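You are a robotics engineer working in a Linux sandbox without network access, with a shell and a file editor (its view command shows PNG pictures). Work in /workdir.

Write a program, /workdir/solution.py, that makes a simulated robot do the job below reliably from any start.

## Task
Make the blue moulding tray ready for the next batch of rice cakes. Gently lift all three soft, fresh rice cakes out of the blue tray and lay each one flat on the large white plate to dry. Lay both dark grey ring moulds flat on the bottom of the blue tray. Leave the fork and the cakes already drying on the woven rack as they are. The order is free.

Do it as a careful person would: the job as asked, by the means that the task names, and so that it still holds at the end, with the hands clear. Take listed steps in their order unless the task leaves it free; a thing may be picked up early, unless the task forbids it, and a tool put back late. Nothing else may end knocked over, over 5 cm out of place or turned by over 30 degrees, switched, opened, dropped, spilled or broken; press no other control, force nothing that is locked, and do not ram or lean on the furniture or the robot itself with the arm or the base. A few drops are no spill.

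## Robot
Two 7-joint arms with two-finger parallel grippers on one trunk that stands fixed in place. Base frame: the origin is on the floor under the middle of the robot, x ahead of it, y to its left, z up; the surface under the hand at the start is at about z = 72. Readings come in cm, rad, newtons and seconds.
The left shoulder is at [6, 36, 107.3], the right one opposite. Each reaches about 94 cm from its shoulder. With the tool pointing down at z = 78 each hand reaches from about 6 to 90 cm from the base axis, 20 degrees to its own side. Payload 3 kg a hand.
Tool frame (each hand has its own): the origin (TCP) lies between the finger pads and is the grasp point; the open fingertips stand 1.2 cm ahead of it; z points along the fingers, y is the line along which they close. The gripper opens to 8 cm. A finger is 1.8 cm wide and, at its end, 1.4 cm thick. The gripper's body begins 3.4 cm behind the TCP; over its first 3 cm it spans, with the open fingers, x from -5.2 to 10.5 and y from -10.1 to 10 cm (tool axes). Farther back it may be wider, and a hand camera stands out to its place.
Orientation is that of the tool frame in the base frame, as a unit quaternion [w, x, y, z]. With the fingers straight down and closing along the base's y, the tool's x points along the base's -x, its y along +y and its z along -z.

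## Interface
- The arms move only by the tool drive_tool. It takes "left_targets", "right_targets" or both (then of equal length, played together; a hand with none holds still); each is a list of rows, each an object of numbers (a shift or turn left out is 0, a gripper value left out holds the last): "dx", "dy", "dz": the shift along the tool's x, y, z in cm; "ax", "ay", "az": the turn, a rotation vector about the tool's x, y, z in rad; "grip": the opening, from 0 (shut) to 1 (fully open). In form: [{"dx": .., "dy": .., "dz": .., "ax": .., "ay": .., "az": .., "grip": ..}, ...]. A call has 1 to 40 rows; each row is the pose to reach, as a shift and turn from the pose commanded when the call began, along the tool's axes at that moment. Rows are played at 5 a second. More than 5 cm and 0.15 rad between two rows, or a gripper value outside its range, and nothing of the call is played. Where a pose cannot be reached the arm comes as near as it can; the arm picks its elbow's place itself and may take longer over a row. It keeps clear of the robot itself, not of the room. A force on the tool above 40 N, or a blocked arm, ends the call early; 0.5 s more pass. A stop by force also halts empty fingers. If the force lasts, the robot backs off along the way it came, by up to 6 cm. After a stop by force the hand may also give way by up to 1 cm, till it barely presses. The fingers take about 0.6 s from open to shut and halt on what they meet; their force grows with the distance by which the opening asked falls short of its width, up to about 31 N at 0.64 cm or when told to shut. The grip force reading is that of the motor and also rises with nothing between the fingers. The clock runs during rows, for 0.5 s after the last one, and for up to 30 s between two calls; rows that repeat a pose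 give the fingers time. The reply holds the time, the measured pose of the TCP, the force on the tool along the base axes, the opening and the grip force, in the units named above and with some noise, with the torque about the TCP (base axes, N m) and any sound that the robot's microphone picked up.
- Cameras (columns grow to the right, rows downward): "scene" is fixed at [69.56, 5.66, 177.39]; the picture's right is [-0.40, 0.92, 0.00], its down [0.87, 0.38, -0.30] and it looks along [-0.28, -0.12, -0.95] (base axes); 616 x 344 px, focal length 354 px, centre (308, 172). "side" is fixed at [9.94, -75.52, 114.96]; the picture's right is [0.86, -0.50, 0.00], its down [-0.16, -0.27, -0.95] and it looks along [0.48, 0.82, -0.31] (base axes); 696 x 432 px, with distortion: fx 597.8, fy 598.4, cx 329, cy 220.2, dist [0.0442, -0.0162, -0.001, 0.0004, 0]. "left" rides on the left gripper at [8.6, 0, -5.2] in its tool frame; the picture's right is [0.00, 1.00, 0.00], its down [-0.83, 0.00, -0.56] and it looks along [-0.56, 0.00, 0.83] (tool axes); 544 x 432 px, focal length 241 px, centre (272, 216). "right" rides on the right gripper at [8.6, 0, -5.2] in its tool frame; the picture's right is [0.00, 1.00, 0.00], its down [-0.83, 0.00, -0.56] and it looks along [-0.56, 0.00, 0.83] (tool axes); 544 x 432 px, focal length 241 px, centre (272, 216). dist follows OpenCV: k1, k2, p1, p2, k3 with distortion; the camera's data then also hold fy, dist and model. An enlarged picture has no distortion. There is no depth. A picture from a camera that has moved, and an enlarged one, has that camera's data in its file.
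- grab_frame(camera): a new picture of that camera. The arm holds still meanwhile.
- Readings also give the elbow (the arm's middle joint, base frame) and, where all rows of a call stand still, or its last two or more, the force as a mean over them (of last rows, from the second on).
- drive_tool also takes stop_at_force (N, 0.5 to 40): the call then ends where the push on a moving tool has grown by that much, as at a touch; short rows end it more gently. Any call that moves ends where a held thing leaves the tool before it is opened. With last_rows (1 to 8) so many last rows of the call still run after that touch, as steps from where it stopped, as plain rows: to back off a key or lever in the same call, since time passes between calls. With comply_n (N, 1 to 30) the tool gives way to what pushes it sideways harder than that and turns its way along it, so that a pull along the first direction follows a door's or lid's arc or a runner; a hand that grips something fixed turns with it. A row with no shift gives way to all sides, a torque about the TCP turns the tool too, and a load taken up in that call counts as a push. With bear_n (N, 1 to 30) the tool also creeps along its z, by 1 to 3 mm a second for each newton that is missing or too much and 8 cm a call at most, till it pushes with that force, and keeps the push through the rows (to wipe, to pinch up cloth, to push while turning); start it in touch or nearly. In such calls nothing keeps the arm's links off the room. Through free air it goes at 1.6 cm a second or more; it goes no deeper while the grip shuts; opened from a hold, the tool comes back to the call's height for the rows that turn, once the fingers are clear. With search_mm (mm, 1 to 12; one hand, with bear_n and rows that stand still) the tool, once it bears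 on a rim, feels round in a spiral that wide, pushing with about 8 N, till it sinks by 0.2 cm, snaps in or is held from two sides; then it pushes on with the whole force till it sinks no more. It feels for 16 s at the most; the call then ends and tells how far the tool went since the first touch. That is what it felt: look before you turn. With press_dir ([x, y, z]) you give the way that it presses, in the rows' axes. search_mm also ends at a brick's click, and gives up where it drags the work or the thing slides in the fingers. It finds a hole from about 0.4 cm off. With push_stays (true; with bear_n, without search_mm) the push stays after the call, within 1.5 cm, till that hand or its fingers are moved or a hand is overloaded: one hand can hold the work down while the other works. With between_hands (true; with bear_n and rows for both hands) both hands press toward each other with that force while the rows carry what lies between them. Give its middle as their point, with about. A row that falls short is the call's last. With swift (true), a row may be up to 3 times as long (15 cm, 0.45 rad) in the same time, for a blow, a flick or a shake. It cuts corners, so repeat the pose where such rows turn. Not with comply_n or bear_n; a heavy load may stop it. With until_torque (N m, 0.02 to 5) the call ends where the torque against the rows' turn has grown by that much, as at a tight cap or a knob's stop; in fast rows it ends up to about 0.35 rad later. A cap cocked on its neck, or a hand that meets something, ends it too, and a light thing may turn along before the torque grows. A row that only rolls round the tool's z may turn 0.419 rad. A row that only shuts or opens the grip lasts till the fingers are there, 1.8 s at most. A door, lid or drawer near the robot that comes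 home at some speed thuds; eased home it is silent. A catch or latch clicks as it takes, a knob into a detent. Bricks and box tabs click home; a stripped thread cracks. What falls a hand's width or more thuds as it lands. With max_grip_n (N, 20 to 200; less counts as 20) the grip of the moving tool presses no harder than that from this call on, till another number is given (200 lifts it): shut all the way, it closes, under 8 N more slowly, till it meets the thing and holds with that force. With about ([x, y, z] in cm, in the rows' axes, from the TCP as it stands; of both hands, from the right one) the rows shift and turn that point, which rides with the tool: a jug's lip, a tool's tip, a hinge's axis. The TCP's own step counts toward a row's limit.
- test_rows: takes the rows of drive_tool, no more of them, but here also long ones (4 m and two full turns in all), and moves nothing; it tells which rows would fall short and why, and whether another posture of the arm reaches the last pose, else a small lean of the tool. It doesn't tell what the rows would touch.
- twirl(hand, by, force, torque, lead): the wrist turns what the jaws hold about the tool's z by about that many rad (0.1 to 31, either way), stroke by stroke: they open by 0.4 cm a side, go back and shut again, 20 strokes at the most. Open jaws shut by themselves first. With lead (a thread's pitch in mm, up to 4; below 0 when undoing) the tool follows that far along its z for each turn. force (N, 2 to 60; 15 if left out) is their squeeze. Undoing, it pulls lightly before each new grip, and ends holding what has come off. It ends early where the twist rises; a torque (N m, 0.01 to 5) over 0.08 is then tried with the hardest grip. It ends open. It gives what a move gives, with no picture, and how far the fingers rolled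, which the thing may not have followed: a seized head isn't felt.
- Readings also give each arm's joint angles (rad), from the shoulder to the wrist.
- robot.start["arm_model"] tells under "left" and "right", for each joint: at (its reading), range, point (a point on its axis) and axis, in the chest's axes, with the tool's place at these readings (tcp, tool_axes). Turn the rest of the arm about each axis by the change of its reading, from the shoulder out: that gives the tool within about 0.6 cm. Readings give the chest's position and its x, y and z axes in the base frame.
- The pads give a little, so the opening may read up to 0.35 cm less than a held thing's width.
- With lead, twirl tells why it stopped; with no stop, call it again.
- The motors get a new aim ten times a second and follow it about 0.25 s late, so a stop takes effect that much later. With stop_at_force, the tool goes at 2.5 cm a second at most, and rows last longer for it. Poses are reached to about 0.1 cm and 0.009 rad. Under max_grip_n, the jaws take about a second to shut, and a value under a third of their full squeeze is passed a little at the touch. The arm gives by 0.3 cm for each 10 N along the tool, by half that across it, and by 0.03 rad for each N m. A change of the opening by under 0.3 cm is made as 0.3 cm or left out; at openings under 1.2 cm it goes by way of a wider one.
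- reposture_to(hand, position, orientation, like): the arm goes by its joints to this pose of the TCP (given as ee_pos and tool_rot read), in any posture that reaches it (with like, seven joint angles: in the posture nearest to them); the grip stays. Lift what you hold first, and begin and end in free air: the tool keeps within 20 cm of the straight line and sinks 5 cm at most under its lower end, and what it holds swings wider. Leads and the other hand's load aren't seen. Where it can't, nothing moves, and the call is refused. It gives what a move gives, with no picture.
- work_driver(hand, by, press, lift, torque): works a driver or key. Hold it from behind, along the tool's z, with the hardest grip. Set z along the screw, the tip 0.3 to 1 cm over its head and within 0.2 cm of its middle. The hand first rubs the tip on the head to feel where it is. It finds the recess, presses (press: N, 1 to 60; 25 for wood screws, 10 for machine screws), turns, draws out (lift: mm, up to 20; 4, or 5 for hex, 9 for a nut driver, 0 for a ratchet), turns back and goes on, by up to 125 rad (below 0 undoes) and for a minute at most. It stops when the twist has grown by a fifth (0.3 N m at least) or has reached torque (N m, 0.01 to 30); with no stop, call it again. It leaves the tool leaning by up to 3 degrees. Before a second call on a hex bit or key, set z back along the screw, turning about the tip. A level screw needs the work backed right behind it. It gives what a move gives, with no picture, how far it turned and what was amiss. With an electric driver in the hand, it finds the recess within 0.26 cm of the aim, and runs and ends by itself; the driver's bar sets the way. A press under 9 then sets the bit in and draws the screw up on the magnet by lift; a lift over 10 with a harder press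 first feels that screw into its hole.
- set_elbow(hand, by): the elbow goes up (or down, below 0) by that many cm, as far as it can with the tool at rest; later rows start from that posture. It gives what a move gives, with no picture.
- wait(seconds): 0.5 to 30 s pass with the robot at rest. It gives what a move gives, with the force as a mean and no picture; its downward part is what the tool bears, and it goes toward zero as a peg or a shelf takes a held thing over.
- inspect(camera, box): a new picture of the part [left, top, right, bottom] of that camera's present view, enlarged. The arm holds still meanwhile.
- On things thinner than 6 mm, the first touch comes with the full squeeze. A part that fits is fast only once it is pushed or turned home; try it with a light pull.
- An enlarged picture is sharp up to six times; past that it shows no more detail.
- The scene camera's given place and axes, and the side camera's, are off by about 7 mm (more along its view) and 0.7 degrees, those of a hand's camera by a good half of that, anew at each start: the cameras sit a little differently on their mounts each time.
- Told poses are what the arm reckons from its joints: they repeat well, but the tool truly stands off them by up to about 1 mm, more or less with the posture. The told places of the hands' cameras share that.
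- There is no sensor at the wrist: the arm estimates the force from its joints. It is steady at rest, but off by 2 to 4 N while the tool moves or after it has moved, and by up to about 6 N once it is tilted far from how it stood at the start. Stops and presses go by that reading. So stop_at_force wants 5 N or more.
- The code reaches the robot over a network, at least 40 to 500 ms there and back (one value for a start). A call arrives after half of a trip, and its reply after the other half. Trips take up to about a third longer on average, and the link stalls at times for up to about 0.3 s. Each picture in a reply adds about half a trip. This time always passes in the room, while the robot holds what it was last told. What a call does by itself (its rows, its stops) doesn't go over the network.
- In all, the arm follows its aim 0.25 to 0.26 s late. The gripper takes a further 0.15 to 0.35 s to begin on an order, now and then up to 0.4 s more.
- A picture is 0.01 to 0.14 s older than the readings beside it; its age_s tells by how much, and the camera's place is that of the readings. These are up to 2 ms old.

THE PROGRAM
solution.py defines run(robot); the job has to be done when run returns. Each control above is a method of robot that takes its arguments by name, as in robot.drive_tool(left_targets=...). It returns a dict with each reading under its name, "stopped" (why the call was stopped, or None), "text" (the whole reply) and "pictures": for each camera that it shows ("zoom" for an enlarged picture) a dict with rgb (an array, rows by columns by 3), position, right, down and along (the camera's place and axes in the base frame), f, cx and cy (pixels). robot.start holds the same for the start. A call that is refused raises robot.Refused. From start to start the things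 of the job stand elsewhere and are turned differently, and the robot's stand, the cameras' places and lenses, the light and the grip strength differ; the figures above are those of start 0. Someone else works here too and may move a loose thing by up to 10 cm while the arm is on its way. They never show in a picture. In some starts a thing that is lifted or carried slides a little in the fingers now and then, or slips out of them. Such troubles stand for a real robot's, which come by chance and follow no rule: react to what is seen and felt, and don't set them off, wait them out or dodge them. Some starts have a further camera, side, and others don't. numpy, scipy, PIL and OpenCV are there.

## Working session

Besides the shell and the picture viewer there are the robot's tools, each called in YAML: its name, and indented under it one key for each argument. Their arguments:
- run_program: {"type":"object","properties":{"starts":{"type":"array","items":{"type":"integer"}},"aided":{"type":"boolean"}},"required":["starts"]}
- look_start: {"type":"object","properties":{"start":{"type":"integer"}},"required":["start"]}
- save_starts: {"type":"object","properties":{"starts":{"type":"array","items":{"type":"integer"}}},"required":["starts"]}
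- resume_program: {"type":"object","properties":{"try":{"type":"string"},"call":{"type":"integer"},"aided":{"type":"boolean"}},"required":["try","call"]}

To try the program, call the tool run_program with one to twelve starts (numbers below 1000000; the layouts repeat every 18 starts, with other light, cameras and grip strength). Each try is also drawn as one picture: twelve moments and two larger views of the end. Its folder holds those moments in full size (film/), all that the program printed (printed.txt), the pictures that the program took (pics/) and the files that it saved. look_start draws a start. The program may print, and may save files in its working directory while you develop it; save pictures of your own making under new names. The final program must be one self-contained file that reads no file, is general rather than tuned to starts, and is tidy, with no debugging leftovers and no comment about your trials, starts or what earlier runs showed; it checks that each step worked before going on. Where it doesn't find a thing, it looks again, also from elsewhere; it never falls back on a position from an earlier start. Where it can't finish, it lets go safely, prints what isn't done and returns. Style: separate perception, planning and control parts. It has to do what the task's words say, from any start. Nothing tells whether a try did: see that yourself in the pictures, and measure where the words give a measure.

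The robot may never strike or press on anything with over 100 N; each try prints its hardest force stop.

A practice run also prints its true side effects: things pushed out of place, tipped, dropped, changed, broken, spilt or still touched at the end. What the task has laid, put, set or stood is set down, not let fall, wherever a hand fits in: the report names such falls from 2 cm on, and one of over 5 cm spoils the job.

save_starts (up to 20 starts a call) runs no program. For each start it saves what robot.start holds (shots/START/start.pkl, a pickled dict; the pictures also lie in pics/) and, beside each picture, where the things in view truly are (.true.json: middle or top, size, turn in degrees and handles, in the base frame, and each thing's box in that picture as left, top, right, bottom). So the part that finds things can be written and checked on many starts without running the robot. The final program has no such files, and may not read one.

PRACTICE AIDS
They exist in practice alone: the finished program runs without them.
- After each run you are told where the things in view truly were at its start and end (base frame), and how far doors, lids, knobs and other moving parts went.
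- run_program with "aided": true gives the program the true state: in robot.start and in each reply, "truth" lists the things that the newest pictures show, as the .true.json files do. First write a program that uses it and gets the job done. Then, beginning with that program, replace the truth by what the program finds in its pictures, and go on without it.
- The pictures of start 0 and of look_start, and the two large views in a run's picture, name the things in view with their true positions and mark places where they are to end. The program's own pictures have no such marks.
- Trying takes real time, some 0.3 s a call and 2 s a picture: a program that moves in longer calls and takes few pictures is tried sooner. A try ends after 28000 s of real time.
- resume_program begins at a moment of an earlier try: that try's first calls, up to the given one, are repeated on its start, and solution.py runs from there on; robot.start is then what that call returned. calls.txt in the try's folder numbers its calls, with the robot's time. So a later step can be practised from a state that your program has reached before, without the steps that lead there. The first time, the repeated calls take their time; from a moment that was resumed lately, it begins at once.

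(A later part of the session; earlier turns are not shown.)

View /workdir/runs/047_start152/film.png

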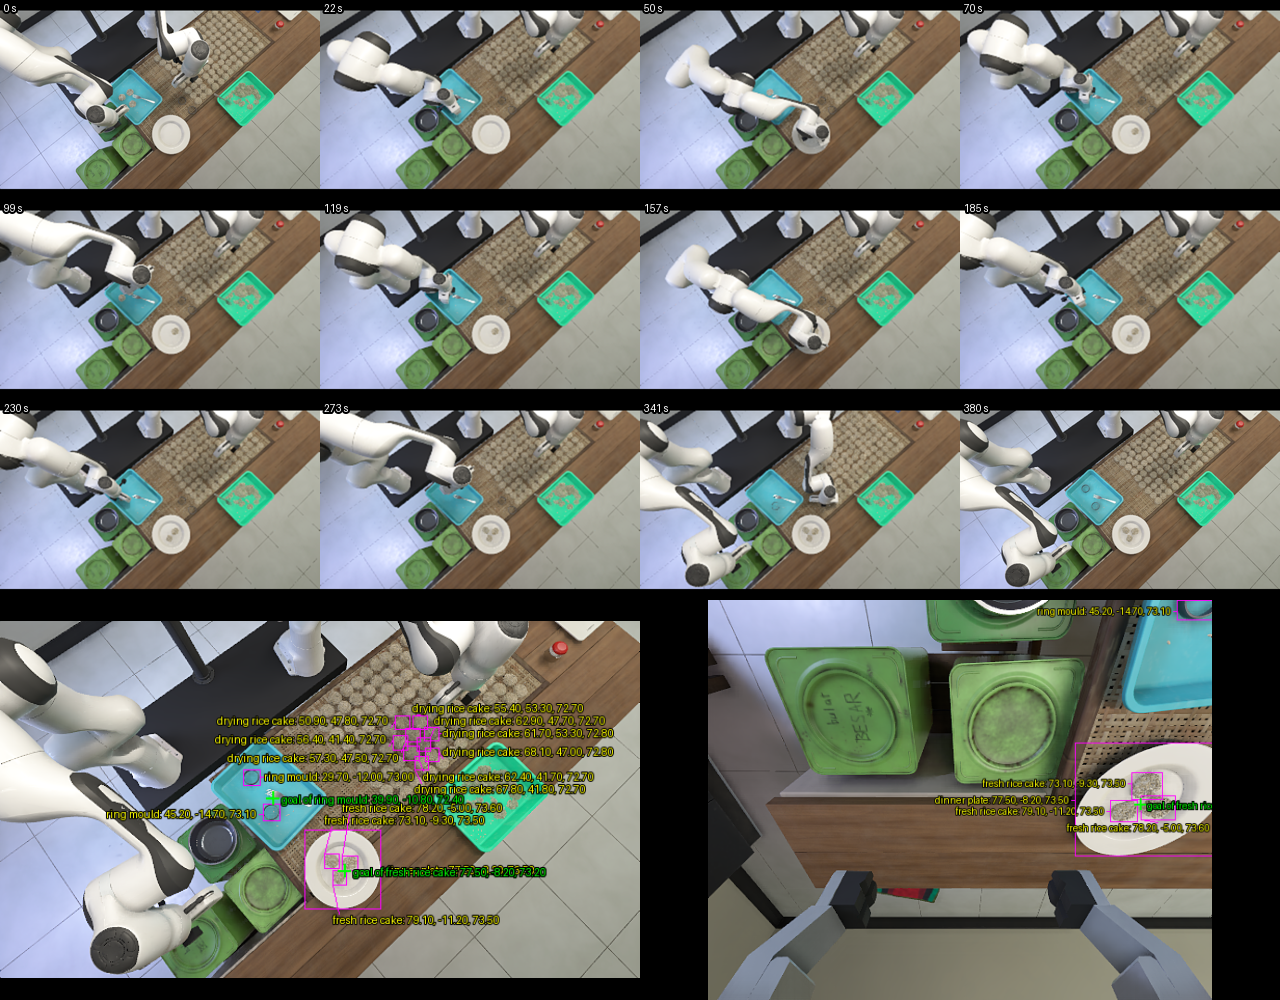

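View /workdir/runs/047_start157/film.png

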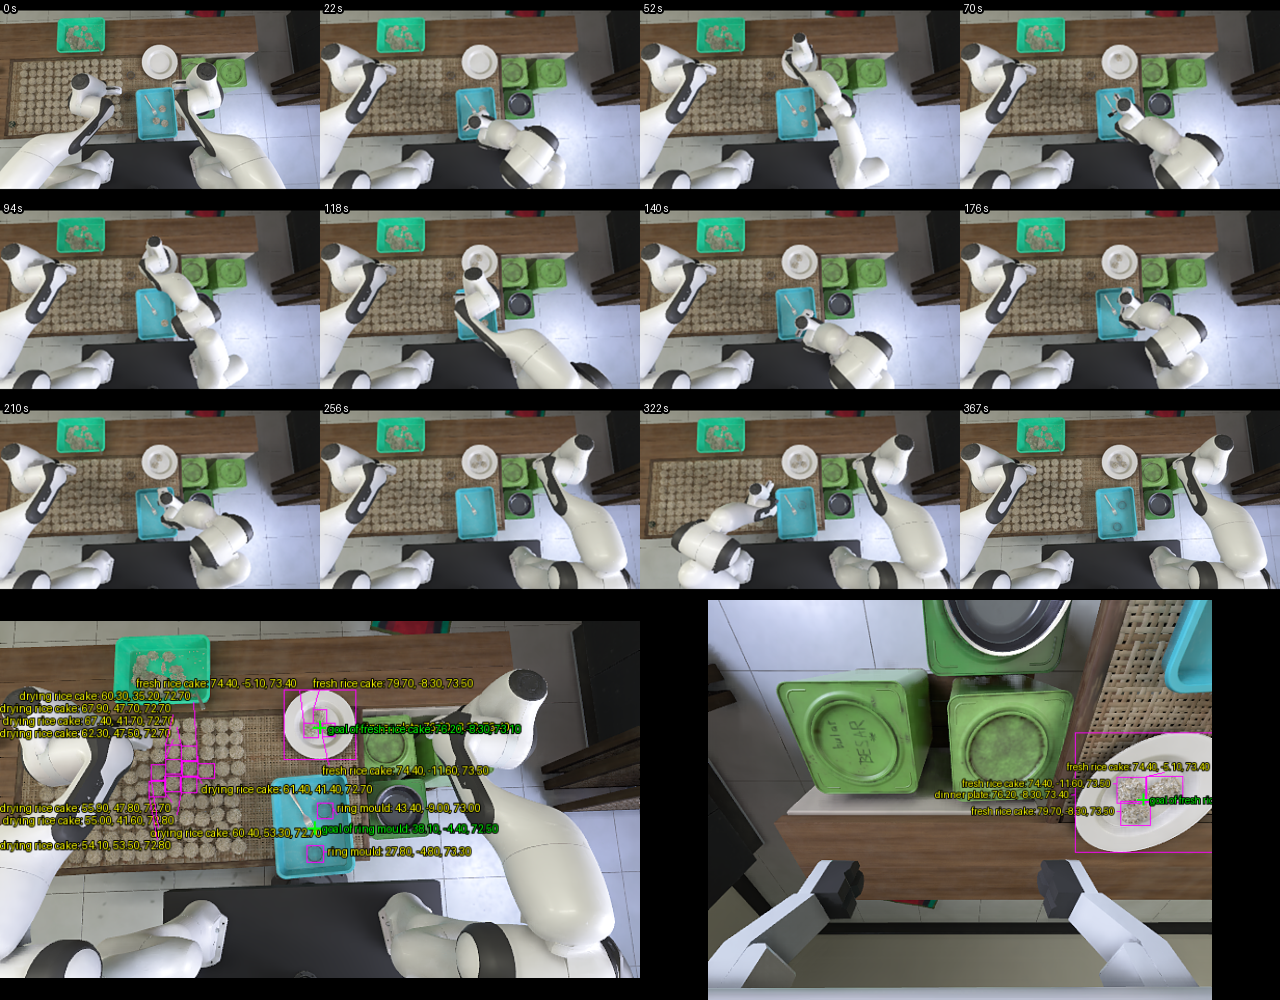

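```bash
cd /workdir && ls runs/047_start152 runs/047_start152/film && cat runs/047_start152/printed.txt && cat runs/047_start157/printed.txt && cat dev/pics.py && sed -n 1,60p runs/047_start152/calls.txt
```

```text
runs/047_start152:
calls.txt
film
film.png
pics
printed.txt
solution.py

runs/047_start152/film:
00_0s.png
01_22s.png
02_50s.png
03_70s.png
04_99s.png
05_119s.png
06_157s.png
07_185s.png
08_230s.png
09_273s.png
10_341s.png
11_380s.png
Looking again: the rice cake slipped out of the hand.
Looking again: the rice cake did not come up with the hand.
Looking again: the rice cake did not come up with the hand.
Done: the cakes lie on the plate and the rings in the tray.
Looking again: the rice cake slipped out of the hand.
Looking again: the rice cake did not come up with the hand.
Done: the cakes lie on the plate and the rings in the tray.
"""python3 dev/pics.py COLS SCALE RUN:START:n,n ... (picture numbers; a-b ranges)"""
import sys,glob,cv2,numpy as np,os
cols,scale=int(sys.argv[1]),float(sys.argv[2]); ims=[]
for a in sys.argv[3:]:
    r,s,ns=a.split(':'); d=f'/workdir/runs/{r}_start{s}/pics/'
    files=sorted(f for f in glob.glob(d+'*.png') if ('left' in f or 'right' in f) and not os.path.basename(f).startswith('000'))
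    for n in ns.split(','):
        lo,hi=(map(int,n.split('-')) if '-' in n else (int(n),int(n)))
        for f in files:
            k=int(os.path.basename(f).split('_')[0])
            if lo<=k<=hi:
                im=cv2.imread(f); cv2.putText(im,f'{s}:{k}',(5,30),0,1.0,(0,255,255),2); ims.append(im)
while len(ims)%cols: ims.append(ims[0]*0)
cv2.imwrite('/tmp/o.png',cv2.resize(np.vstack([np.hstack(ims[i:i+cols]) for i in range(0,len(ims),cols)]),None,fx=scale,fy=scale,interpolation=cv2.INTER_AREA))
1 2.8 s drive_tool
2 5.5 s drive_tool
3 5.6 s grab_frame
4 8.2 s drive_tool
5 8.2 s grab_frame
6 15.1 s drive_tool
7 15.2 s grab_frame
8 16.7 s drive_tool
9 18.0 s drive_tool
10 21.8 s drive_tool
11 24.3 s drive_tool
12 25.5 s drive_tool
13 27.2 s drive_tool
14 28.9 s drive_tool
15 29.0 s grab_frame
16 30.6 s drive_tool
17 30.6 s grab_frame
18 37.4 s drive_tool
19 37.4 s grab_frame
20 39.7 s drive_tool
21 42.7 s drive_tool
22 42.8 s grab_frame
23 44.6 s drive_tool
24 46.7 s drive_tool
25 47.7 s drive_tool
26 50.0 s drive_tool
27 51.8 s drive_tool
28 53.0 s drive_tool
29 56.5 s drive_tool
30 56.6 s grab_frame
31 59.2 s drive_tool
32 59.3 s grab_frame
33 64.2 s drive_tool
34 64.2 s grab_frame
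35 65.3 s drive_tool
36 66.7 s drive_tool
37 70.3 s drive_tool
38 73.2 s drive_tool
39 74.2 s drive_tool
40 75.7 s drive_tool
41 77.4 s drive_tool
42 77.5 s grab_frame
43 79.1 s drive_tool
44 79.1 s grab_frame
45 86.3 s drive_tool
46 86.4 s grab_frame
47 88.8 s drive_tool
48 90.2 s drive_tool
49 91.5 s drive_tool
50 96.1 s drive_tool
51 96.1 s grab_frame
52 98.5 s drive_tool
53 98.6 s grab_frame
54 103.5 s drive_tool
55 103.5 s grab_frame
56 104.6 s drive_tool
57 106.0 s drive_tool
58 109.7 s drive_tool
59 112.5 s drive_tool
60 113.7 s drive_tool
```

```bash
cd /workdir && ls runs/047_start152/pics/*.png | xargs -n1 basename | tr '\n' ' '; echo; sed -n 60,150p runs/047_start152/calls.txt | tr '\n' ';'; echo; ls runs/047_start157/pics/*.png | xargs -n1 basename | tr '\n' ' '; echo; sed -n 60,135p runs/047_start157/calls.txt | tr '\n' ';'
```

```text
000_left.png 000_right.png 000_scene.png 000_side.png 004_right.png 006_right.png 009_right.png 019_right.png 021_right.png 024_right.png 028_right.png 038_right.png 040_right.png 043_right.png 053_right.png 055_right.png 058_right.png 064_right.png 067_right.png 069_right.png 079_right.png 081_right.png 089_right.png 091_right.png 094_right.png 103_right.png 105_right.png 108_right.png 111_right.png 121_right.png 123_right.png 126_right.png 135_right.png 137_right.png 144_right.png 147_right.png 149_right.png 158_right.png 161_right.png 164_right.png 168_right.png 176_right.png 179_right.png 182_left.png 192_left.png 196_left.png 205_left.png 207_left.png 209_left.png 219_left.png 223_left.png 231_left.png 233_left.png 
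60 113.7 s drive_tool;61 114.6 s drive_tool;62 116.4 s drive_tool;63 116.4 s grab_frame;64 118.0 s drive_tool;65 118.1 s grab_frame;66 119.3 s drive_tool;67 121.7 s drive_tool;68 123.2 s drive_tool;69 124.4 s drive_tool;70 127.3 s drive_tool;71 127.4 s grab_frame;72 129.8 s drive_tool;73 129.8 s grab_frame;74 134.9 s drive_tool;75 134.9 s grab_frame;76 136.2 s drive_tool;77 137.8 s drive_tool;78 141.6 s drive_tool;79 144.3 s drive_tool;80 145.4 s drive_tool;81 146.4 s drive_tool;82 148.2 s drive_tool;83 148.2 s grab_frame;84 149.8 s drive_tool;85 149.9 s grab_frame;86 157.1 s drive_tool;87 157.1 s grab_frame;88 158.9 s drive_tool;89 161.9 s drive_tool;90 161.9 s grab_frame;91 163.7 s drive_tool;92 166.1 s drive_tool;93 167.2 s drive_tool;94 169.6 s drive_tool;95 171.4 s drive_tool;96 172.5 s drive_tool;97 175.5 s drive_tool;98 175.5 s grab_frame;99 177.9 s drive_tool;100 178.0 s grab_frame;101 185.2 s drive_tool;102 185.3 s grab_frame;103 186.4 s drive_tool;104 189.7 s drive_tool;105 193.5 s drive_tool;106 196.3 s drive_tool;107 197.5 s drive_tool;108 199.4 s drive_tool;109 201.7 s drive_tool;110 201.7 s grab_frame;111 203.3 s drive_tool;112 203.4 s grab_frame;113 204.6 s drive_tool;114 206.9 s drive_tool;115 208.5 s drive_tool;116 209.7 s drive_tool;117 215.4 s drive_tool;118 215.5 s grab_frame;119 217.9 s drive_tool;120 217.9 s grab_frame;121 225.0 s drive_tool;122 225.0 s grab_frame;123 226.3 s drive_tool;124 229.9 s drive_tool;125 233.7 s drive_tool;126 236.4 s drive_tool;127 237.5 s drive_tool;128 239.1 s drive_tool;129 240.9 s drive_tool;130 240.9 s grab_frame;131 242.5 s drive_tool;132 242.6 s grab_frame;133 251.3 s drive_tool;134 252.7 s drive_tool;135 252.8 s grab_frame;136 254.3 s drive_tool;137 257.3 s drive_tool;138 257.3 s grab_frame;139 259.1 s drive_tool;140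 261.3 s drive_tool;141 262.5 s drive_tool;142 264.8 s drive_tool;143 266.6 s drive_tool;144 267.8 s drive_tool;145 270.3 s drive_tool;146 270.4 s grab_frame;147 273.0 s drive_tool;148 273.0 s grab_frame;149 278.3 s drive_tool;150 282.1 s drive_tool;
000_left.png 000_right.png 000_scene.png 000_side.png 004_right.png 006_right.png 009_right.png 019_right.png 021_right.png 024_right.png 028_right.png 038_right.png 041_right.png 044_right.png 054_right.png 056_right.png 059_right.png 063_right.png 073_right.png 076_right.png 078_right.png 088_right.png 091_right.png 094_right.png 100_right.png 102_right.png 105_right.png 114_right.png 116_right.png 123_right.png 126_right.png 128_right.png 137_right.png 139_right.png 142_right.png 145_right.png 154_right.png 156_right.png 160_left.png 170_left.png 174_left.png 183_left.png 185_left.png 187_left.png 197_left.png 201_left.png 209_left.png 212_left.png 
60 123.3 s drive_tool;61 123.5 s grab_frame;62 125.1 s drive_tool;63 126.7 s drive_tool;64 130.4 s drive_tool;65 133.1 s drive_tool;66 134.4 s drive_tool;67 136.2 s drive_tool;68 138.2 s drive_tool;69 138.4 s grab_frame;70 140.3 s drive_tool;71 140.5 s grab_frame;72 147.8 s drive_tool;73 148.1 s grab_frame;74 150.8 s drive_tool;75 152.4 s drive_tool;76 153.7 s drive_tool;77 157.0 s drive_tool;78 157.2 s grab_frame;79 159.9 s drive_tool;80 160.2 s grab_frame;81 166.0 s drive_tool;82 166.2 s grab_frame;83 167.8 s drive_tool;84 169.3 s drive_tool;85 173.1 s drive_tool;86 176.2 s drive_tool;87 177.3 s drive_tool;88 178.4 s drive_tool;89 180.4 s drive_tool;90 180.6 s grab_frame;91 182.4 s drive_tool;92 182.7 s grab_frame;93 184.2 s drive_tool;94 186.8 s drive_tool;95 188.5 s drive_tool;96 189.8 s drive_tool;97 194.0 s drive_tool;98 194.2 s grab_frame;99 196.9 s drive_tool;100 197.1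 s grab_frame;101 203.2 s drive_tool;102 203.5 s grab_frame;103 205.1 s drive_tool;104 206.6 s drive_tool;105 210.3 s drive_tool;106 213.3 s drive_tool;107 214.8 s drive_tool;108 216.6 s drive_tool;109 218.7 s drive_tool;110 219.0 s grab_frame;111 220.9 s drive_tool;112 221.2 s grab_frame;113 226.6 s drive_tool;114 226.9 s grab_frame;115 228.7 s drive_tool;116 231.9 s drive_tool;117 232.2 s grab_frame;118 234.2 s drive_tool;119 236.9 s drive_tool;120 238.3 s drive_tool;121 240.8 s drive_tool;122 242.8 s drive_tool;123 244.1 s drive_tool;124 247.5 s drive_tool;125 247.7 s grab_frame;126 250.4 s drive_tool;127 250.6 s grab_frame;128 256.1 s drive_tool;129 259.9 s drive_tool;130 260.2 s grab_frame;131 261.9 s drive_tool;132 263.5 s drive_tool;133 267.5 s drive_tool;134 270.6 s drive_tool;135 272.2 s drive_tool;
```

```bash
cd /workdir && cat src/a_head.py src/e_job.py
```

```text
"""Move the three fresh rice cakes from the blue tray to the white plate, then lay the two
ring moulds in the tray.

Lengths are in cm, angles in rad, places in the robot's base frame. The parts are:
perception (pictures to things), planning (things to hand poses), control (hand poses to
robot calls) and the job, which surveys, moves one thing and surveys again till all is done.
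"""
from contextlib import suppress
from dataclasses import dataclass, field, replace
from itertools import combinations, product

import cv2
import numpy as np
from scipy.optimize import minimize
from scipy.spatial.transform import Rotation


@dataclass(frozen=True)
class Kind:
    """A kind of thing to be moved. Its outline shows at the height of its waist. Approach and
    release are openings of the hand; gap is the room left under the fingers as they let go."""
    name: str
    count: int
    destination: str
    radius: float
    height: float
    waist: float
    approach: float
    release: float
    gap: float


CAKE = Kind("rice cake", 3, "plate", radius=2.5, height=1.7, waist=0.65,
            approach=6.4, release=5.3, gap=0.5)
RING = Kind("ring mould", 2, "tray", radius=2.95, height=1.2, waist=0.6,
            approach=7.4, release=7.0, gap=0.2)
RING_WALL = 0.35
# How much lower a ring may hang once it has tilted in the fingers.
RING_DROOP = 1.8
# A cake is too soft to be felt, so it is held by a set opening that only just carries it,
# and by narrower ones in later attempts.
CAKE_HOLDS = (4.05, 3.9, 3.6)

# What the things lie on.
RACK_Z = 72.0
PLATE_RADIUS, PLATE_WELL, PLATE_SHOULDER = 13.55, 6.7, 8.8
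PLATE_FLOOR_Z, PLATE_SHOULDER_Z, PLATE_RIM_Z = 72.8, 74.25, 74.8
TRAY_HALF, TRAY_CORNER = np.array([18.15, 14.0]), 3.0
TRAY_FLOOR_Z, TRAY_RIM_Z = 72.35, 77.25
TRAY_RIM_WIDTH, TRAY_WALL_INSET = 1.3, 3.2

# The robot. The hand's measures are in its tool frame.
SIDES = {"left": 1, "right": -1}
SHOULDER = np.array([6.0, 36.0, 107.3])
WRIST_REACH, WRIST_BACK, WRIST_ASIDE = (26.0, 71.3), 20.73, 8.8
WRIST_TURN, WRIST_TURN_MIDDLE = 2.65, np.pi / 4
FULL_OPENING = 8.0
CAMERA_PLACE = np.array([8.645, 0.0, -5.22])
CAMERA_AXES = np.array([[0.0, 1.0, 0.0], [-0.8271, 0.0, -0.562], [-0.562, 0.0, 0.8271]])


class StepFailed(Exception):
    """A step did not have its effect. The job looks again and goes on from what it sees."""


class NoRoom(StepFailed):
    """There is no place to lay a thing down."""


def unit(angle):
    return np.stack([np.cos(angle), np.sin(angle)], -1)


def circle(count):
    return unit(np.arange(count) * 2 * np.pi / count)


def grid(centre, half, step):
    ticks = np.arange(-half, half + step / 2, step)
    return np.stack(np.meshgrid(centre[0] + ticks, centre[1] + ticks, indexing="ij"), -1)


def at_height(xy, z):
    xy = np.asarray(xy, float)
    return np.concatenate([xy, np.broadcast_to(z, xy.shape[:-1])[..., None]], -1)


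def distance(a, b):
    """Horizontal distance."""
    return np.linalg.norm(np.asarray(a)[..., :2] - np.asarray(b)[..., :2], axis=-1)


@dataclass
class Tray:
    xy: np.ndarray
    yaw: float
    rim_z = TRAY_RIM_Z
    floor_inset = TRAY_WALL_INSET

    @property
    def axes(self):
        return np.array([unit(self.yaw), unit(self.yaw + np.pi / 2)])

    def inset(self, xy):
        """How far points lie inside the outer edge (below 0: outside)."""
        beyond = np.abs((np.asarray(xy) - self.xy) @ self.axes.T) - (TRAY_HALF - TRAY_CORNER)
        return (TRAY_CORNER - np.linalg.norm(np.maximum(beyond, 0), axis=-1)
                - np.minimum(beyond.max(-1), 0))

    def height(self, xy):
        return np.interp(self.inset(xy), [TRAY_RIM_WIDTH, TRAY_WALL_INSET],
                         [TRAY_RIM_Z, TRAY_FLOOR_Z])

    def outline(self):
        """Points along the four straight outer edges, and their outward normals."""
        points, normals = [], []
        for axis, sign in product((0, 1), (1, -1)):
            length = TRAY_HALF[1 - axis] - TRAY_CORNER
            for along in np.arange(-length, length, 0.7):
                normals.append(sign * self.axes[axis])
                points.append(self.xy + normals[-1] * TRAY_HALF[axis]
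                              + along * self.axes[1 - axis])
        return np.array(points), np.array(normals)


@dataclass
class Plate:
    xy: np.ndarray
    rim_z = PLATE_RIM_Z
    floor_inset = PLATE_RADIUS - PLATE_WELL

    def inset(self, xy):
        """How far points lie inside the outer edge (below 0: outside)."""
        return PLATE_RADIUS - distance(xy, self.xy)

    def height(self, xy):
        return np.interp(distance(xy, self.xy), [PLATE_WELL, PLATE_SHOULDER, PLATE_RADIUS],
                         [PLATE_FLOOR_Z, PLATE_SHOULDER_Z, PLATE_RIM_Z])


@dataclass(eq=False)
class Thing:
    """A cake or a ring on a support ("tray", "plate" or "rack"), whose height there is ground.
    Its match is the share of its outline that was seen."""
    kind: Kind
    support: str
    xy: np.ndarray
    ground: float
    match: float = 0.0

    def among(self, things):
        """Whether one of these things lies at the same place."""
        return any(distance(self.xy, other.xy) < 2 for other in things)


@dataclass
class Scene:
    """What is known of the work place. Dishes are the tray and the plate, by name. To be left
    alone are the clutter in the tray (its top points) and the drying cakes (their middles)."""
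    dishes: dict = field(default_factory=dict)
    things: list = field(default_factory=list)
    clutter: np.ndarray = field(default_factory=lambda: np.zeros((0, 3)))
    drying: list = field(default_factory=list)

    def of_kind(self, kind):
        return [thing for thing in self.things if thing.kind is kind]

    def on(self, support):
        return [thing for thing in self.things if thing.support == support]

    def without(self, thing):
        return replace(self, things=[other for other in self.things if other is not thing])

    def ground(self, support, xy):
        return RACK_Z if support == "rack" else float(self.dishes[support].height(xy))

    def add(self, things):
        """Take in newly seen things; each replaces what was known at its place."""
        self.things = things + [old for old in self.things if not old.among(things)]

    def keep_best_seen(self):
        """Keep no more things of each kind than there are."""
        self.things = [thing for kind in (CAKE, RING) for thing in
                       sorted(self.of_kind(kind), key=lambda thing: -thing.match)[:kind.count]]

    def trim_drying(self):
        """No drying cake lies where one of the things does."""
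        self.drying = [place for place in self.drying if all(
            distance(place, thing.xy) > thing.kind.radius + 1.5 for thing in self.things)]

    def move_dish(self, name, dish):
        """Take in the new place of a dish. What lies in it has gone along."""
        shift = dish.xy - self.dishes[name].xy
        self.dishes[name] = dish
        for thing in self.on(name):
            thing.xy = thing.xy + shift
        if name == "tray":
            self.clutter = self.clutter + at_height(shift, 0)


# ----------------------------------------------------------------------------------- job

FIRST_LOOKS = [((55, -3), -0.1), ((35, -5), -0.35)]
FURTHER_LOOKS = [((62, -14), -0.1), ((35, 7), -0.35), ((35, -17), -0.35), ((26, -5), -0.45),
                 ((60, 14), -0.2), ((48, -5), -0.45)]
LOOK_AHEAD = {"tray": 0.0, "plate": 15.0}
ATTEMPTS_PER_THING, ATTEMPTS_IN_ALL = 4, 24


class Job:
    def __init__(self, robot):
        self.arms = {side: Arm(robot, side) for side in SIDES}
        self.arm = self.arms["left"]
        self.scene = Scene()
        self.drying = None
        self.balks = []
        self.attempts = []
        self.before_loss = None
        self.to_lay_anew = []
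        self.overturned = False

    def park(self):
        self.arm.travel(park_pose(self.arm.side))
        self.arm.unwind()

    def use(self, side):
        """Work with this arm; the other one is parked first."""
        if side != self.arm.side:
            self.park()
            self.arm = self.arms[side]

    def survey(self):
        """Look over the whole work place, from further places while something is missing."""
        views = []
        looks = sorted(FIRST_LOOKS, key=lambda look: distance(look[0], self.arm.pose.position))
        for xy, pitch in looks + FURTHER_LOOKS:
            pose = camera_pose(xy, pitch)
            if not reachable(self.arm.side, pose.position, pose.angles):
                self.use(nearer_side(xy))
            self.arm.travel(pose)
            views.append(self.arm.look())
            self.arm.unwind()
            if len(views) >= len(FIRST_LOOKS):
                self.scene = read_scene(views)
                if not missing(self.scene):
                    break
        if self.drying is None:
            self.drying = self.scene.drying
        elif missing(self.scene) == [CAKE.name]:
            add_stray_cakes(views, self.scene, self.drying)
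        if self.before_loss is not None:
            self.to_lay_anew += [thing for thing in self.scene.things
                                 if not thing.among(self.before_loss)]
            self.before_loss = None

    def waiting(self):
        """The things still to be laid, with those that have fallen or leave others no room."""
        return [thing for thing in self.scene.things if thing.kind.destination in self.scene.dishes
                and (thing.among(self.to_lay_anew) or not lies_well(self.scene, thing))]

    def attempts_on(self, thing):
        return sum(other.kind is thing.kind and other.among([thing]) for other in self.attempts)

    def grasp_for(self, thing, heading):
        pose, _ = plan_grasp(self.scene, thing, self.arm.side, heading, self.balks)
        if pose is None:
            raise StepFailed(f"there is no way to take the {thing.kind.name}")
        return pose

    def approach(self, thing):
        """Bring the hand above a thing and look closely. Gives the thing as seen, and the grasp,
        which is turned as nearly as may be like the hand that will lay it down."""
        self.use(side_for(self.scene, thing))
        set_down = plan_set_down(self.scene.without(thing), thing.kind, self.arm.side,
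                                 (0, 0, 0), self.balks)
        pose = self.grasp_for(thing, set_down.angles[0])
        for _ in range(3):
            self.go_above(pose)
            hover = pose
            in_sight = observe(self.arm.look(), self.scene, thing.support, [thing.kind])
            seen = next((other for other in in_sight if other.among([thing])), None)
            if seen is None:
                self.balks.append(hover)
                raise StepFailed(f"the {thing.kind.name} is not where it was")
            thing, pose = seen, self.grasp_for(seen, hover.angles[0])
            if np.abs(pose.angles - hover.angles).sum() < 0.5:
                break
        return thing, pose

    def go_above(self, pose):
        if not self.arm.travel(pose):
            self.balks.append(pose)
            raise StepFailed(f"the {self.arm.side} hand did not get to where it was sent")

    def lower(self, pose, beyond, tolerance):
        """Lower the hand to a pose. False if it met something on its way down. A ring that has
        tilted in the fingers touches early, which will do: it tips flat as it is let go."""
        droop = RING_DROOP if self.arm.load is RING else 0
        if self.arm.descend(pose, beyond, tolerance) > tolerance + droop:
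            self.balks.append(pose)
            self.arm.rise(2.5)
            return False
        return True

    def lift_cake(self, cake):
        """Close on a cake and raise it a little. Whether it comes along."""
        arm = self.arm
        hold = CAKE_HOLDS[np.clip(self.attempts_on(cake), 1, len(CAKE_HOLDS)) - 1]
        arm.set_opening(hold + 0.45)
        arm.set_opening(hold)
        arm.rise(1.2)
        before = arm.look()
        arm.rise(0.7)
        after = arm.look()
        held = shows_rice(after) and cake_slide(before, after) < 0.35
        self.overturned |= held and shows_underside(after)
        return held

    def lift_ring(self, ring):
        """Close on a ring, draw it out from under any rim and raise it a little. Whether it is
        held across; if not, whatever the fingers have is lowered again."""
        arm = self.arm
        arm.rise(RING.gap)
        arm.set_opening(0, max_grip_n=GRIP_FORCE)
        free = arm.pose.moved(at_height(way_out(self.scene, ring), 0))
        arm.follow([arm.pose.raised(0.3), free.raised(0.3), free.raised(1.5)], CAREFUL)
        if arm.opening > 2 * RING.radius - 0.8:
            return True
        arm.follow([free], CREEP, stop_at_force=TOUCH_FORCE)
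        return False

    def take(self, thing, pose):
        """Grip a thing with the fingertips on the ground beside it."""
        self.arm.set_opening(thing.kind.approach)
        self.go_above(pose)
        if not self.lower(pose, beyond=0.7, tolerance=0.6):
            raise StepFailed("the hand met something on its way down")
        self.scene.things.remove(thing)
        self.arm.load = thing.kind
        if not (self.lift_cake(thing) if thing.kind is CAKE else self.lift_ring(thing)):
            self.balks.append(pose)
            raise StepFailed(f"the {thing.kind.name} did not come up with the hand")
        self.to_lay_anew = [other for other in self.to_lay_anew if not other.among([thing])]

    def carry_to(self, pose):
        """Carry the load to a pose and look from there; None if the hand did not get there."""
        arm, kind = self.arm, self.arm.load
        arrived = arm.travel(pose)
        view = arm.look()
        if not (shows_rice(view) if kind is CAKE else arm.opening > RING.radius):
            arm.load = None
            raise StepFailed(f"the {kind.name} slipped out of the hand")
        return view if arrived else None

    def find_again(self, name):
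        """Look for a dish with the load in the hand. Whether it has moved."""
        known = self.scene.dishes[name]
        looks = sorted(FIRST_LOOKS + FURTHER_LOOKS,
                       key=lambda look: distance(look[0], known.xy - [LOOK_AHEAD[name], 0]))
        for pose in [self.arm.pose.aloft().raised(12)] + [camera_pose(*look) for look in looks]:
            view = reachable(self.arm.side, pose.position, pose.angles) and self.carry_to(pose)
            dish = view and FIND_DISH[name](view)
            if dish:
                self.scene.move_dish(name, dish)
                observe(view, self.scene, name, (CAKE, RING))
                return distance(dish.xy, known.xy) > 1
        raise StepFailed(f"the {name} is not to be found")

    def bring_near(self, pose, from_above):
        """Lower the load till it is just short of a pose, and look from there. It must still sit
        in the fingers as it did in the view from above."""
        arm, kind = self.arm, self.arm.load
        self.go_above(pose)
        arm.follow([pose.raised(2.0)], CAREFUL, stop_at_force=BUMP_FORCE)
        view = arm.look()
        slipped = cake_slide(from_above, view) > 0.6 if kind is CAKE else arm.opening < RING.radius
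        if slipped:
            self.let_go()
            raise StepFailed(f"the {kind.name} slipped on its way down")
        return view

    def bring_down(self, like):
        """Carry the load to its destination and lower it to the floor. Seen from above, and again
        from just short of the floor, the dish must be in its place; if not, it is looked for."""
        kind, name, sure = self.arm.load, self.arm.load.destination, False
        beyond, tolerance = (0, 0.15) if kind is CAKE else (0.9, 1.2)
        for _ in range(6):
            hover = plan_set_down(self.scene, kind, self.arm.side, like, self.balks)
            view = self.carry_to(hover)
            if view is None:
                self.balks.append(hover)
                continue
            stays = sure or DISH_STAYS[name](view, self.scene.dishes[name])
            if stays:
                observe(view, self.scene, name, [kind])
                like = (hover.angles[0], *like[1:])
                pose = plan_set_down(self.scene, kind, self.arm.side, like, self.balks)
                view = self.bring_near(pose, view)
                stays = sure or DISH_STAYS[name](view, self.scene.dishes[name])
            if stays and self.lower(pose, beyond, tolerance):
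                return
            sure = not stays and not self.find_again(name)
        raise StepFailed(f"the {kind.name} could not be brought to the {name}")

    def put_back(self, pose):
        """Lower the load where it was taken, once the hand is above that place."""
        if self.arm.load and any(self.arm.travel(pose) for _ in range(2)):
            self.arm.descend(pose, beyond=0.7, tolerance=0.6)

    def let_go(self):
        """Open the hand where it is, and raise it."""
        arm = self.arm
        if arm.load:
            arm.set_opening(arm.load.release)
            arm.load = None
        arm.follow([arm.pose.raised(2.5)], CAREFUL)
        arm.follow([arm.pose.aloft()], LOADED)
        arm.set_opening(FULL_OPENING)

    def transfer(self, thing):
        """Move a thing to its destination. If that fails, it is put back."""
        thing, pose = self.approach(thing)
        if thing not in self.waiting():
            return
        try:
            self.take(thing, pose)
            self.before_loss = list(self.scene.things)
            try:
                self.bring_down(pose.angles)
            except StepFailed:
                self.put_back(pose)
                raise
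        finally:
            self.let_go()
        self.before_loss = None

    def work(self):
        """Survey and move one thing, in turns. Each survey also checks the move before it: what
        does not lie well is taken again."""
        self.use("right")
        while True:
            self.survey()
            waiting = [thing for thing in self.waiting()
                       if self.attempts_on(thing) < ATTEMPTS_PER_THING]
            if not waiting or len(self.attempts) == ATTEMPTS_IN_ALL:
                return
            thing = next_in_turn(self.scene, waiting, self.to_lay_anew, self.balks)
            self.attempts.append(thing)
            try:
                self.transfer(thing)
            except StepFailed as failure:
                print(f"Looking again: {failure}.")
                if isinstance(failure, NoRoom):
                    self.to_lay_anew += self.scene.on(thing.kind.destination)

    def shortcomings(self):
        return ([f"{name} not found" for name in missing(self.scene)]
                + [f"a {thing.kind.name} does not lie well in the {thing.kind.destination}"
                   for thing in self.scene.things if not lies_well(self.scene, thing)]
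                + (["a rice cake lies upside down"] if self.overturned else []))


def run(robot):
    job = Job(robot)
    for step in (job.work, job.park):
        try:
            step()
        except robot.Refused as refusal:
            print(f"Stopped: {refusal}.")
    shortcomings = job.shortcomings()
    print("Not done: " + "; ".join(shortcomings) + "." if shortcomings else
          "Done: the cakes lie on the plate and the rings in the tray.")
```

```bash
cd /workdir && cat src/d_control.py src/c_planning.py
```

```text
# ------------------------------------------------------------------------------- control

FREE, LOADED, CAREFUL, CREEP = (4.0, 0.13), (1.8, 0.1), (0.5, 0.03), (0.15, 0.03)
ROWS_PER_CALL, TURN_PER_CALL = 40, 2.6
TOUCH_FORCE, BUMP_FORCE, GRIP_FORCE = 5, 10, 20
WOUND_UP = 1.5


def tool_row(start, pose):
    """A pose as a shift and a turn along the tool's axes at the start."""
    into_tool = rotation(start.angles).T
    shift = into_tool @ (pose.position - start.position)
    turn = Rotation.from_matrix(into_tool @ rotation(pose.angles)).as_rotvec()
    return dict(zip(("dx", "dy", "dz", "ax", "ay", "az"), map(float, [*shift, *turn])))


class Arm:
    """One arm with its gripper and its camera. Paces are (cm, rad) for each row."""

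    def __init__(self, robot, side):
        self.robot, self.side, self.readings = robot, side, robot.start
        self.mount_errors = []
        self.load = None

    @property
    def pose(self):
        position = np.array(self.readings[f"{self.side}_ee_pos"], float)
        turn = Rotation.from_quat(np.roll(self.readings[f"{self.side}_tool_rot"], -1)).as_matrix()
        angles = Rotation.from_matrix(turn * [-1, 1, -1]).as_euler("ZYX") * [1, -1, 1]
        middle = middle_heading(self.side, position)
        angles[0] = middle + (angles[0] - middle + np.pi) % (2 * np.pi) - np.pi
        return Pose(position, angles)

    @property
    def opening(self):
        return self.readings[f"{self.side}_width"]

    def look(self):
        picture = self.robot.grab_frame(camera=self.side)["pictures"][self.side]
        if self.opening > FULL_OPENING - 0.15 and len(self.mount_errors) < 4:
            self.mount_errors.append(measure_mount_error(picture, FULL_OPENING))
        mount_error = max(self.mount_errors, key=lambda entry: entry[1], default=[np.zeros(3)])[0]
        return View(picture, mount_error, self.opening, self.load is not None)

    def _drive(self, rows, **options):
        self.readings = self.robot.drive_tool(**{f"{self.side}_targets": rows}, **options)
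        return not self.readings["stopped"]

    def is_at(self, pose):
        return (np.linalg.norm(self.pose.position - pose.position) < 1.0
                and np.abs(self.pose.angles - pose.angles).sum() < 0.1)

    def follow(self, poses, pace, **options):
        """Go through the poses. False if the hand was stopped or fell short."""
        path = eased_path([self.pose, *poses], *pace)
        while path:
            start, leg = self.pose, [path.pop(0)]
            while (path and len(leg) < ROWS_PER_CALL
                   and np.abs(path[0].angles - start.angles).sum() < TURN_PER_CALL):
                leg.append(path.pop(0))
            if not (self._drive([tool_row(start, pose) for pose in leg], **options)
                    and self.is_at(leg[-1])):
                return False
        return True

    def travel(self, goal):
        """Go to a pose, or above it if it lies under the carrying height. Whether it got there."""
        return self.follow(route(self.side, self.pose.aloft(self.load), goal.aloft(self.load)),
                           LOADED if self.load else FREE)

    def unwind(self):
        """If the arm has wound itself up, take a posture like its first. For free air only."""
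        first, now = (readings[f"{self.side}_joint angles"]
                      for readings in (self.robot.start, self.readings))
        if np.abs(np.subtract(now, first))[:3].max() > WOUND_UP:
            with suppress(self.robot.Refused):
                self.readings = self.robot.reposture_to(
                    hand=self.side, position=self.readings[f"{self.side}_ee_pos"],
                    orientation=self.readings[f"{self.side}_tool_rot"], like=first)

    def rise(self, by):
        return self.follow([self.pose.raised(by)], CAREFUL)

    def descend(self, goal, beyond, tolerance):
        """Lower the hand to a pose, or by so much beyond it, unless it touches something first.
        A touch more than the tolerance above the pose is tried once more. Gives the height left."""
        self.follow([goal.raised(tolerance + 0.6)], CAREFUL, stop_at_force=BUMP_FORCE)
        for _ in range(2):
            self.follow([goal.raised(-beyond)], CREEP, stop_at_force=TOUCH_FORCE)
            height = self.pose.position[2] - goal.position[2]
            if height < tolerance:
                break
        return height

    def set_opening(self, width, **options):
        """Open or close the fingers; the order is repeated if they fall short of it."""
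        way = np.sign(width - self.opening)
        for _ in range(2):
            self._drive([{"grip": width / FULL_OPENING}], **options)
            if width == 0 or way * (width - self.opening) < 0.2:
                return


# ------------------------------------------------------------------------------ planning

CARRY_Z, SURVEY_Z, TURNING_DISTANCE = 80.8, 112.0, 54.0
TILTS = [(0, 0.025), (0, -0.025)] + [(pitch, 0) for pitch in np.arange(-0.7, 0.35, 0.1)]
CROWDING_COSTS = {0.2: 12.0, 0.6: 2.5, 1.0: 1.0, 1.6: 0.4}
HIGHEST_COST, NO_PLACE_COST = 16.0, 150.0


@dataclass
class Pose:
    """A pose of the TCP. Its angles are heading, pitch and roll. With all three 0 the fingers
    point down and the camera looks ahead; a pitch below 0 raises the camera."""
    position: np.ndarray
    angles: np.ndarray

    def moved(self, by):
        return Pose(self.position + by, self.angles)

    def raised(self, by):
        return self.moved([0, 0, by])

    def aloft(self, load=None):
        """The pose itself, or straight above it at the height at which this load is carried."""
        return self.raised(max(CARRY_Z + RING_DROOP * (load is RING) - self.position[2], 0))


def rotation(angles):
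    return Rotation.from_euler("ZYX", np.multiply(angles, [1, -1, 1])).as_matrix() * [-1, 1, -1]


def shoulder(side):
    return SHOULDER * [1, SIDES[side], 1]


def nearer_side(*places):
    return min(SIDES, key=lambda side: distance(np.array(places), shoulder(side)).max())


def middle_heading(side, position):
    """The heading in the middle of the range through which the wrist can turn at a place."""
    offset = position - shoulder(side)
    return np.arctan2(offset[..., 1], offset[..., 0]) - SIDES[side] * WRIST_TURN_MIDDLE


def reachable(side, position, angles, slack=0.0):
    along = rotation(angles)[..., 2]
    offset = position - shoulder(side)
    aside = offset - along * (offset * along).sum(-1, keepdims=True)
    aside /= np.linalg.norm(aside, axis=-1, keepdims=True)
    stretch = np.linalg.norm(offset - WRIST_BACK * along - WRIST_ASIDE * aside, axis=-1)
    twist = np.abs(angles[..., 0] - middle_heading(side, position))
    return ((WRIST_REACH[0] - slack < stretch) & (stretch < WRIST_REACH[1] + slack)
            & (twist < WRIST_TURN + slack / 4))


def camera_pose(xy, pitch):
    """The pose that puts the hand's camera high above a place."""
    angles = np.array([0.0, pitch, 0.0])
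    return Pose(at_height(xy, SURVEY_Z) - rotation(angles) @ CAMERA_PLACE, angles)


def park_pose(side):
    return Pose(np.array([60.0, 45.0 * SIDES[side], 105.0]), np.zeros(3))


def hand_outline(narrow, wide):
    """Points on the underside of the hand, with the fingers anywhere between two openings."""
    def slab(x_range, y_range, z, step):
        ticks = [np.linspace(low, high, int(np.ceil((high - low) / step)) + 1)
                 for low, high in (x_range, y_range)]
        return at_height(list(product(*ticks)), z)

    finger = np.concatenate([slab((-half, half), (narrow / 2, wide / 2 + thickness), z, step)
                             for z, half, thickness, step in
                             ((1.2, 0.9, 1.4, 0.5), (-0.4, 1.0, 1.9, 1.0), (-1.9, 1.3, 2.6, 1.0))])
    body = [slab((-2.0, 2.0), (-9.6, 9.6), -3.45, 1.0),
            slab((-3.2, 3.2), (-10.1, 10.1), -4.5, 2.0),
            slab((-5.2, -3.2), (-5.0, 5.0), -4.5, 1.2),
            slab((3.2, 10.3), (-2.5, 2.5), -4.9, 1.2)]
    return np.concatenate([finger, finger * [1, -1, 1], *body])


class Terrain:
    """A height map of all that the hand could meet round a place."""
    HALF, STEP = 30, 0.2

    def __init__(self, scene, centre):
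        xy = grid(centre, self.HALF, self.STEP)
        self.corner = xy[0, 0]
        height = np.full(xy.shape[:2], RACK_Z)
        for dish in scene.dishes.values():
            height = np.maximum(height, np.where(dish.inset(xy) > 0, dish.height(xy), 0))
        drying = [Thing(CAKE, "rack", place, RACK_Z) for place in scene.drying]
        for thing in scene.things + drying:
            if distance(thing.xy, centre) < self.HALF:
                covered = distance(xy, thing.xy) < thing.kind.radius
                height[covered] = np.maximum(height[covered], thing.ground + thing.kind.height)
        np.maximum.at(height, self._cells(scene.clutter), scene.clutter[:, 2])
        self.widened = {margin: cv2.dilate(height, disc(margin, self.STEP))
                        for margin in CROWDING_COSTS}

    def _cells(self, points):
        cells = np.round((points[..., :2] - self.corner) / self.STEP).astype(int)
        cells = np.clip(cells, 0, round(2 * self.HALF / self.STEP))
        return cells[..., 0], cells[..., 1]

    def crowding(self, points):
        """For each set of points, a cost that grows as they come near to anything."""
        cells = self._cells(points)
        depths = {margin: (height[cells] - points[..., 2]).max(-1)
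                  for margin, height in self.widened.items()}
        return sum(cost * np.clip(depths[margin] / 0.3, 0, 1)
                   for margin, cost in CROWDING_COSTS.items())


@dataclass(frozen=True)
class Stance:
    """How the fingers stand round a thing: their range of openings, how far ahead of the TCP its
    middle lies, and the gaps under the fingertips that will do, each with a cost."""
    openings: tuple
    depth: float
    gaps: dict


def grasp_stance(kind):
    return Stance((2 * kind.radius, kind.approach), 0.55, {0.02: 0.0, 0.37: 6.3})


def release_stance(kind):
    return Stance((kind.release - 1.2, kind.release), 1.3,
                  {kind.gap + more: 5 * more for more in (0.0, 0.4, 0.8, 1.3)})


class HandPlanner:
    """Chooses how the hand of one side stands with its fingers round a place. It prefers room,
    and angles like the given ones. Balks are earlier poses that could not be taken; their
    headings are shunned."""

    def __init__(self, side, terrain, stance, like, balks):
        self.side, self.terrain, self.balks = side, terrain, balks
        options = np.array([(heading, *tilt, *gap) for heading, tilt, gap in
                            product(np.arange(-4.5, 4.6, 0.15), TILTS, stance.gaps.items())])
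        changes = np.abs(options[:, :3] - like)
        costs = changes @ [0.12, 5.0, 120.0] + 2.0 * (changes[:, 1] > 0.05) + options[:, 4]
        order = np.argsort(costs)
        self.angles, self.costs = options[order, :3], costs[order]
        turns = rotation(self.angles)
        self.outlines = hand_outline(*stance.openings) @ turns.transpose(0, 2, 1)
        self.offsets = -stance.depth * turns[..., 2]
        self.offsets[:, 2] = options[order, 3] - self.outlines[..., 2].min(1)

    def best(self, xy, ground):
        """The cheapest pose and its cost; None and infinity where there is none."""
        positions = at_height(xy, ground) + self.offsets
        costs = self.costs.copy()
        for balk in self.balks:
            if distance(balk.position, xy) < 2:
                costs += 4 * (np.abs(np.sin(self.angles[:, 0] - balk.angles[0])) < 0.4)
        options = np.flatnonzero(reachable(self.side, positions, self.angles))
        pose, least = None, HIGHEST_COST
        for batch in np.split(options, range(60, len(options), 60)):
            if not len(batch) or self.costs[batch[0]] >= least:
                break
            outlines = self.outlines[batch] + positions[batch, None]
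            totals = costs[batch] + self.terrain.crowding(outlines)
            if totals.min() < least:
                chosen = batch[totals.argmin()]
                pose, least = Pose(positions[chosen], self.angles[chosen]), totals.min()
        return pose, least if pose else np.inf


def side_for(scene, thing):
    return nearer_side(thing.xy, scene.dishes[thing.kind.destination].xy)


def plan_grasp(scene, thing, side, heading, balks):
    """The pose in which to take a thing, and its cost."""
    terrain = Terrain(scene.without(thing), thing.xy)
    planner = HandPlanner(side, terrain, grasp_stance(thing.kind), (heading, 0, 0), balks)
    return planner.best(thing.xy, thing.ground)


def way_out(scene, thing):
    """The least sideways shift that frees a thing from under the rims of the dishes beside it."""
    shifts = grid((0, 0), 3, 0.2).reshape(-1, 2)
    covered = sum(np.maximum(dish.inset(thing.xy + shifts) + thing.kind.radius + 0.7, 0)
                  for name, dish in scene.dishes.items() if name != thing.support)
    return shifts[np.argmin(distance(shifts, (0, 0)) + 3 * covered)]


def spot_options(scene, kind):
    """Places in the destination where a thing could lie flat, and a cost for each."""
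    dish = scene.dishes[kind.destination]
    if kind is CAKE:
        radii = np.array([2.0, 3.7, 4.2, 4.7])
        spots = (dish.xy + radii[:, None, None] * circle(24)).reshape(-1, 2)
        return spots, np.repeat([1.0, 0.0, 0.5, 3.0], 24)
    spots = dish.xy + grid((0, 0), 10, 2.5).reshape(-1, 2) @ dish.axes
    spots = spots[dish.inset(spots) > dish.floor_inset + kind.radius + 1.0]
    return spots, 0.05 * distance(spots, dish.xy)


def gap_cost(gap):
    """The cost of a gap between a laid thing and its neighbour."""
    return np.interp(gap, [0.1, 0.2, 0.6, 1.3, 3.0], [2 * NO_PLACE_COST, 12.0, 3.0, 0.3, 0.0])


def plan_set_down(scene, kind, side, like, balks):
    """The pose in which to lay a thing down so that room is left for those still to come."""
    dish, laid = scene.dishes[kind.destination], scene.on(kind.destination)
    spots, costs = spot_options(scene, kind)
    for thing in laid:
        costs = costs + gap_cost(distance(spots, thing.xy) - kind.radius - thing.kind.radius)
    to_clutter = distance(spots[:, None], scene.clutter).min(1, initial=np.inf)
    costs = costs + gap_cost(to_clutter - kind.radius - 1.0)
    spots, costs = spots[costs < HIGHEST_COST], costs[costs < HIGHEST_COST]
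    planner = HandPlanner(side, Terrain(scene, dish.xy), release_stance(kind), like, balks)
    plans = [planner.best(spot, scene.ground(kind.destination, spot)) for spot in spots]
    costs = costs + [cost for _, cost in plans]
    if not np.isfinite(costs).any():
        raise NoRoom(f"no free place in reach for a {kind.name}")
    costs = np.minimum(costs, NO_PLACE_COST)
    to_come = np.clip(kind.count - sum(thing.kind is kind for thing in laid), 1, len(spots))
    sets = np.array(list(combinations(range(len(spots)), to_come)))
    totals = costs[sets].sum(1)
    for first, second in combinations(sets.T, 2):
        totals += gap_cost(distance(spots[first], spots[second]) - 2 * kind.radius)
    chosen = [plans[index][0] for index in sets[totals.argmin()] if plans[index][0]]
    return min(chosen, key=lambda pose: (pose.angles[1], -distance(pose.position, shoulder(side))))


def lies_well(scene, thing):
    """Whether a thing lies on the level floor of its destination, and on nothing else."""
    if thing.support != thing.kind.destination:
        return False
    dish, radius = scene.dishes[thing.support], thing.kind.radius
    overhang = 1.2 if thing.kind is CAKE else 0.2
    return (dish.inset(thing.xy) > dish.floor_inset + radius - overhang
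            and (distance(scene.clutter, thing.xy) > radius + OUTLINE_BLUR + 0.25).all()
            and all(distance(thing.xy, other.xy) > 0.85 * (radius + other.kind.radius)
                    for other in scene.on(thing.support) if other is not thing))


def next_in_turn(scene, things, to_lay_anew, balks):
    """Cakes come before rings. Of these, first come those that must be laid anew, then those
    still to be brought, and last those that only seem to lie badly; among equals the easiest."""
    def turn(thing):
        return (thing.kind is RING, not thing.among(to_lay_anew),
                thing.support == thing.kind.destination)

    return min((thing for thing in things if turn(thing) == min(map(turn, things))),
               key=lambda thing: plan_grasp(scene, thing, side_for(scene, thing), 0, balks)[1])


def route(side, start, goal):
    """Poses from start to goal. If the hand cannot turn within reach on the straight way, it
    turns at an easy distance from the shoulder."""
    if all(reachable(side, pose.position, pose.angles, slack=0.4)
           for pose in eased_path([start, goal], 2.0, 0.1)):
        return [start, goal]
    outward = ((start.position + goal.position) / 2 - shoulder(side))[:2]
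    place = at_height(shoulder(side)[:2] + TURNING_DISTANCE * outward / np.linalg.norm(outward),
                      max(start.position[2], goal.position[2]))
    return [start, Pose(place, start.angles), Pose(place, goal.angles), goal]


def eased_path(poses, step, turn):
    """Poses along straight legs that start and end gently, at most step and turn apart."""
    knots = np.array([[*pose.position, *pose.angles] for pose in poses])
    legs = np.diff(knots, axis=0)
    efforts = np.maximum(np.linalg.norm(legs[:, :3], axis=1) / step,
                         np.abs(legs[:, 3:]).sum(1) / turn)
    marks = np.concatenate([[0], np.cumsum(efforts + 1e-6)])
    speeds = np.ones(int(np.ceil(marks[-1])) + 3)
    for count, share in enumerate((0.25, 0.5, 0.75)[:len(speeds) // 2]):
        speeds[[count, -1 - count]] = share
    samples = np.cumsum(speeds) * marks[-1] / speeds.sum()
    rows = np.column_stack([np.interp(samples, marks, column) for column in knots.T])
    return [Pose(row[:3], row[3:]) for row in rows]
```

```bash
cd /workdir && python3 dev/pics.py 4 0.72 047:152:43-91 && cp /tmp/o.png /tmp/o152a.png && python3 dev/pics.py 4 0.72 047:152:111-179 && cp /tmp/o.png /tmp/o152b.png && python3 dev/pics.py 4 0.72 047:157:76-156 && cp /tmp/o.png /tmp/o157.png
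```

```text
(no output)
```

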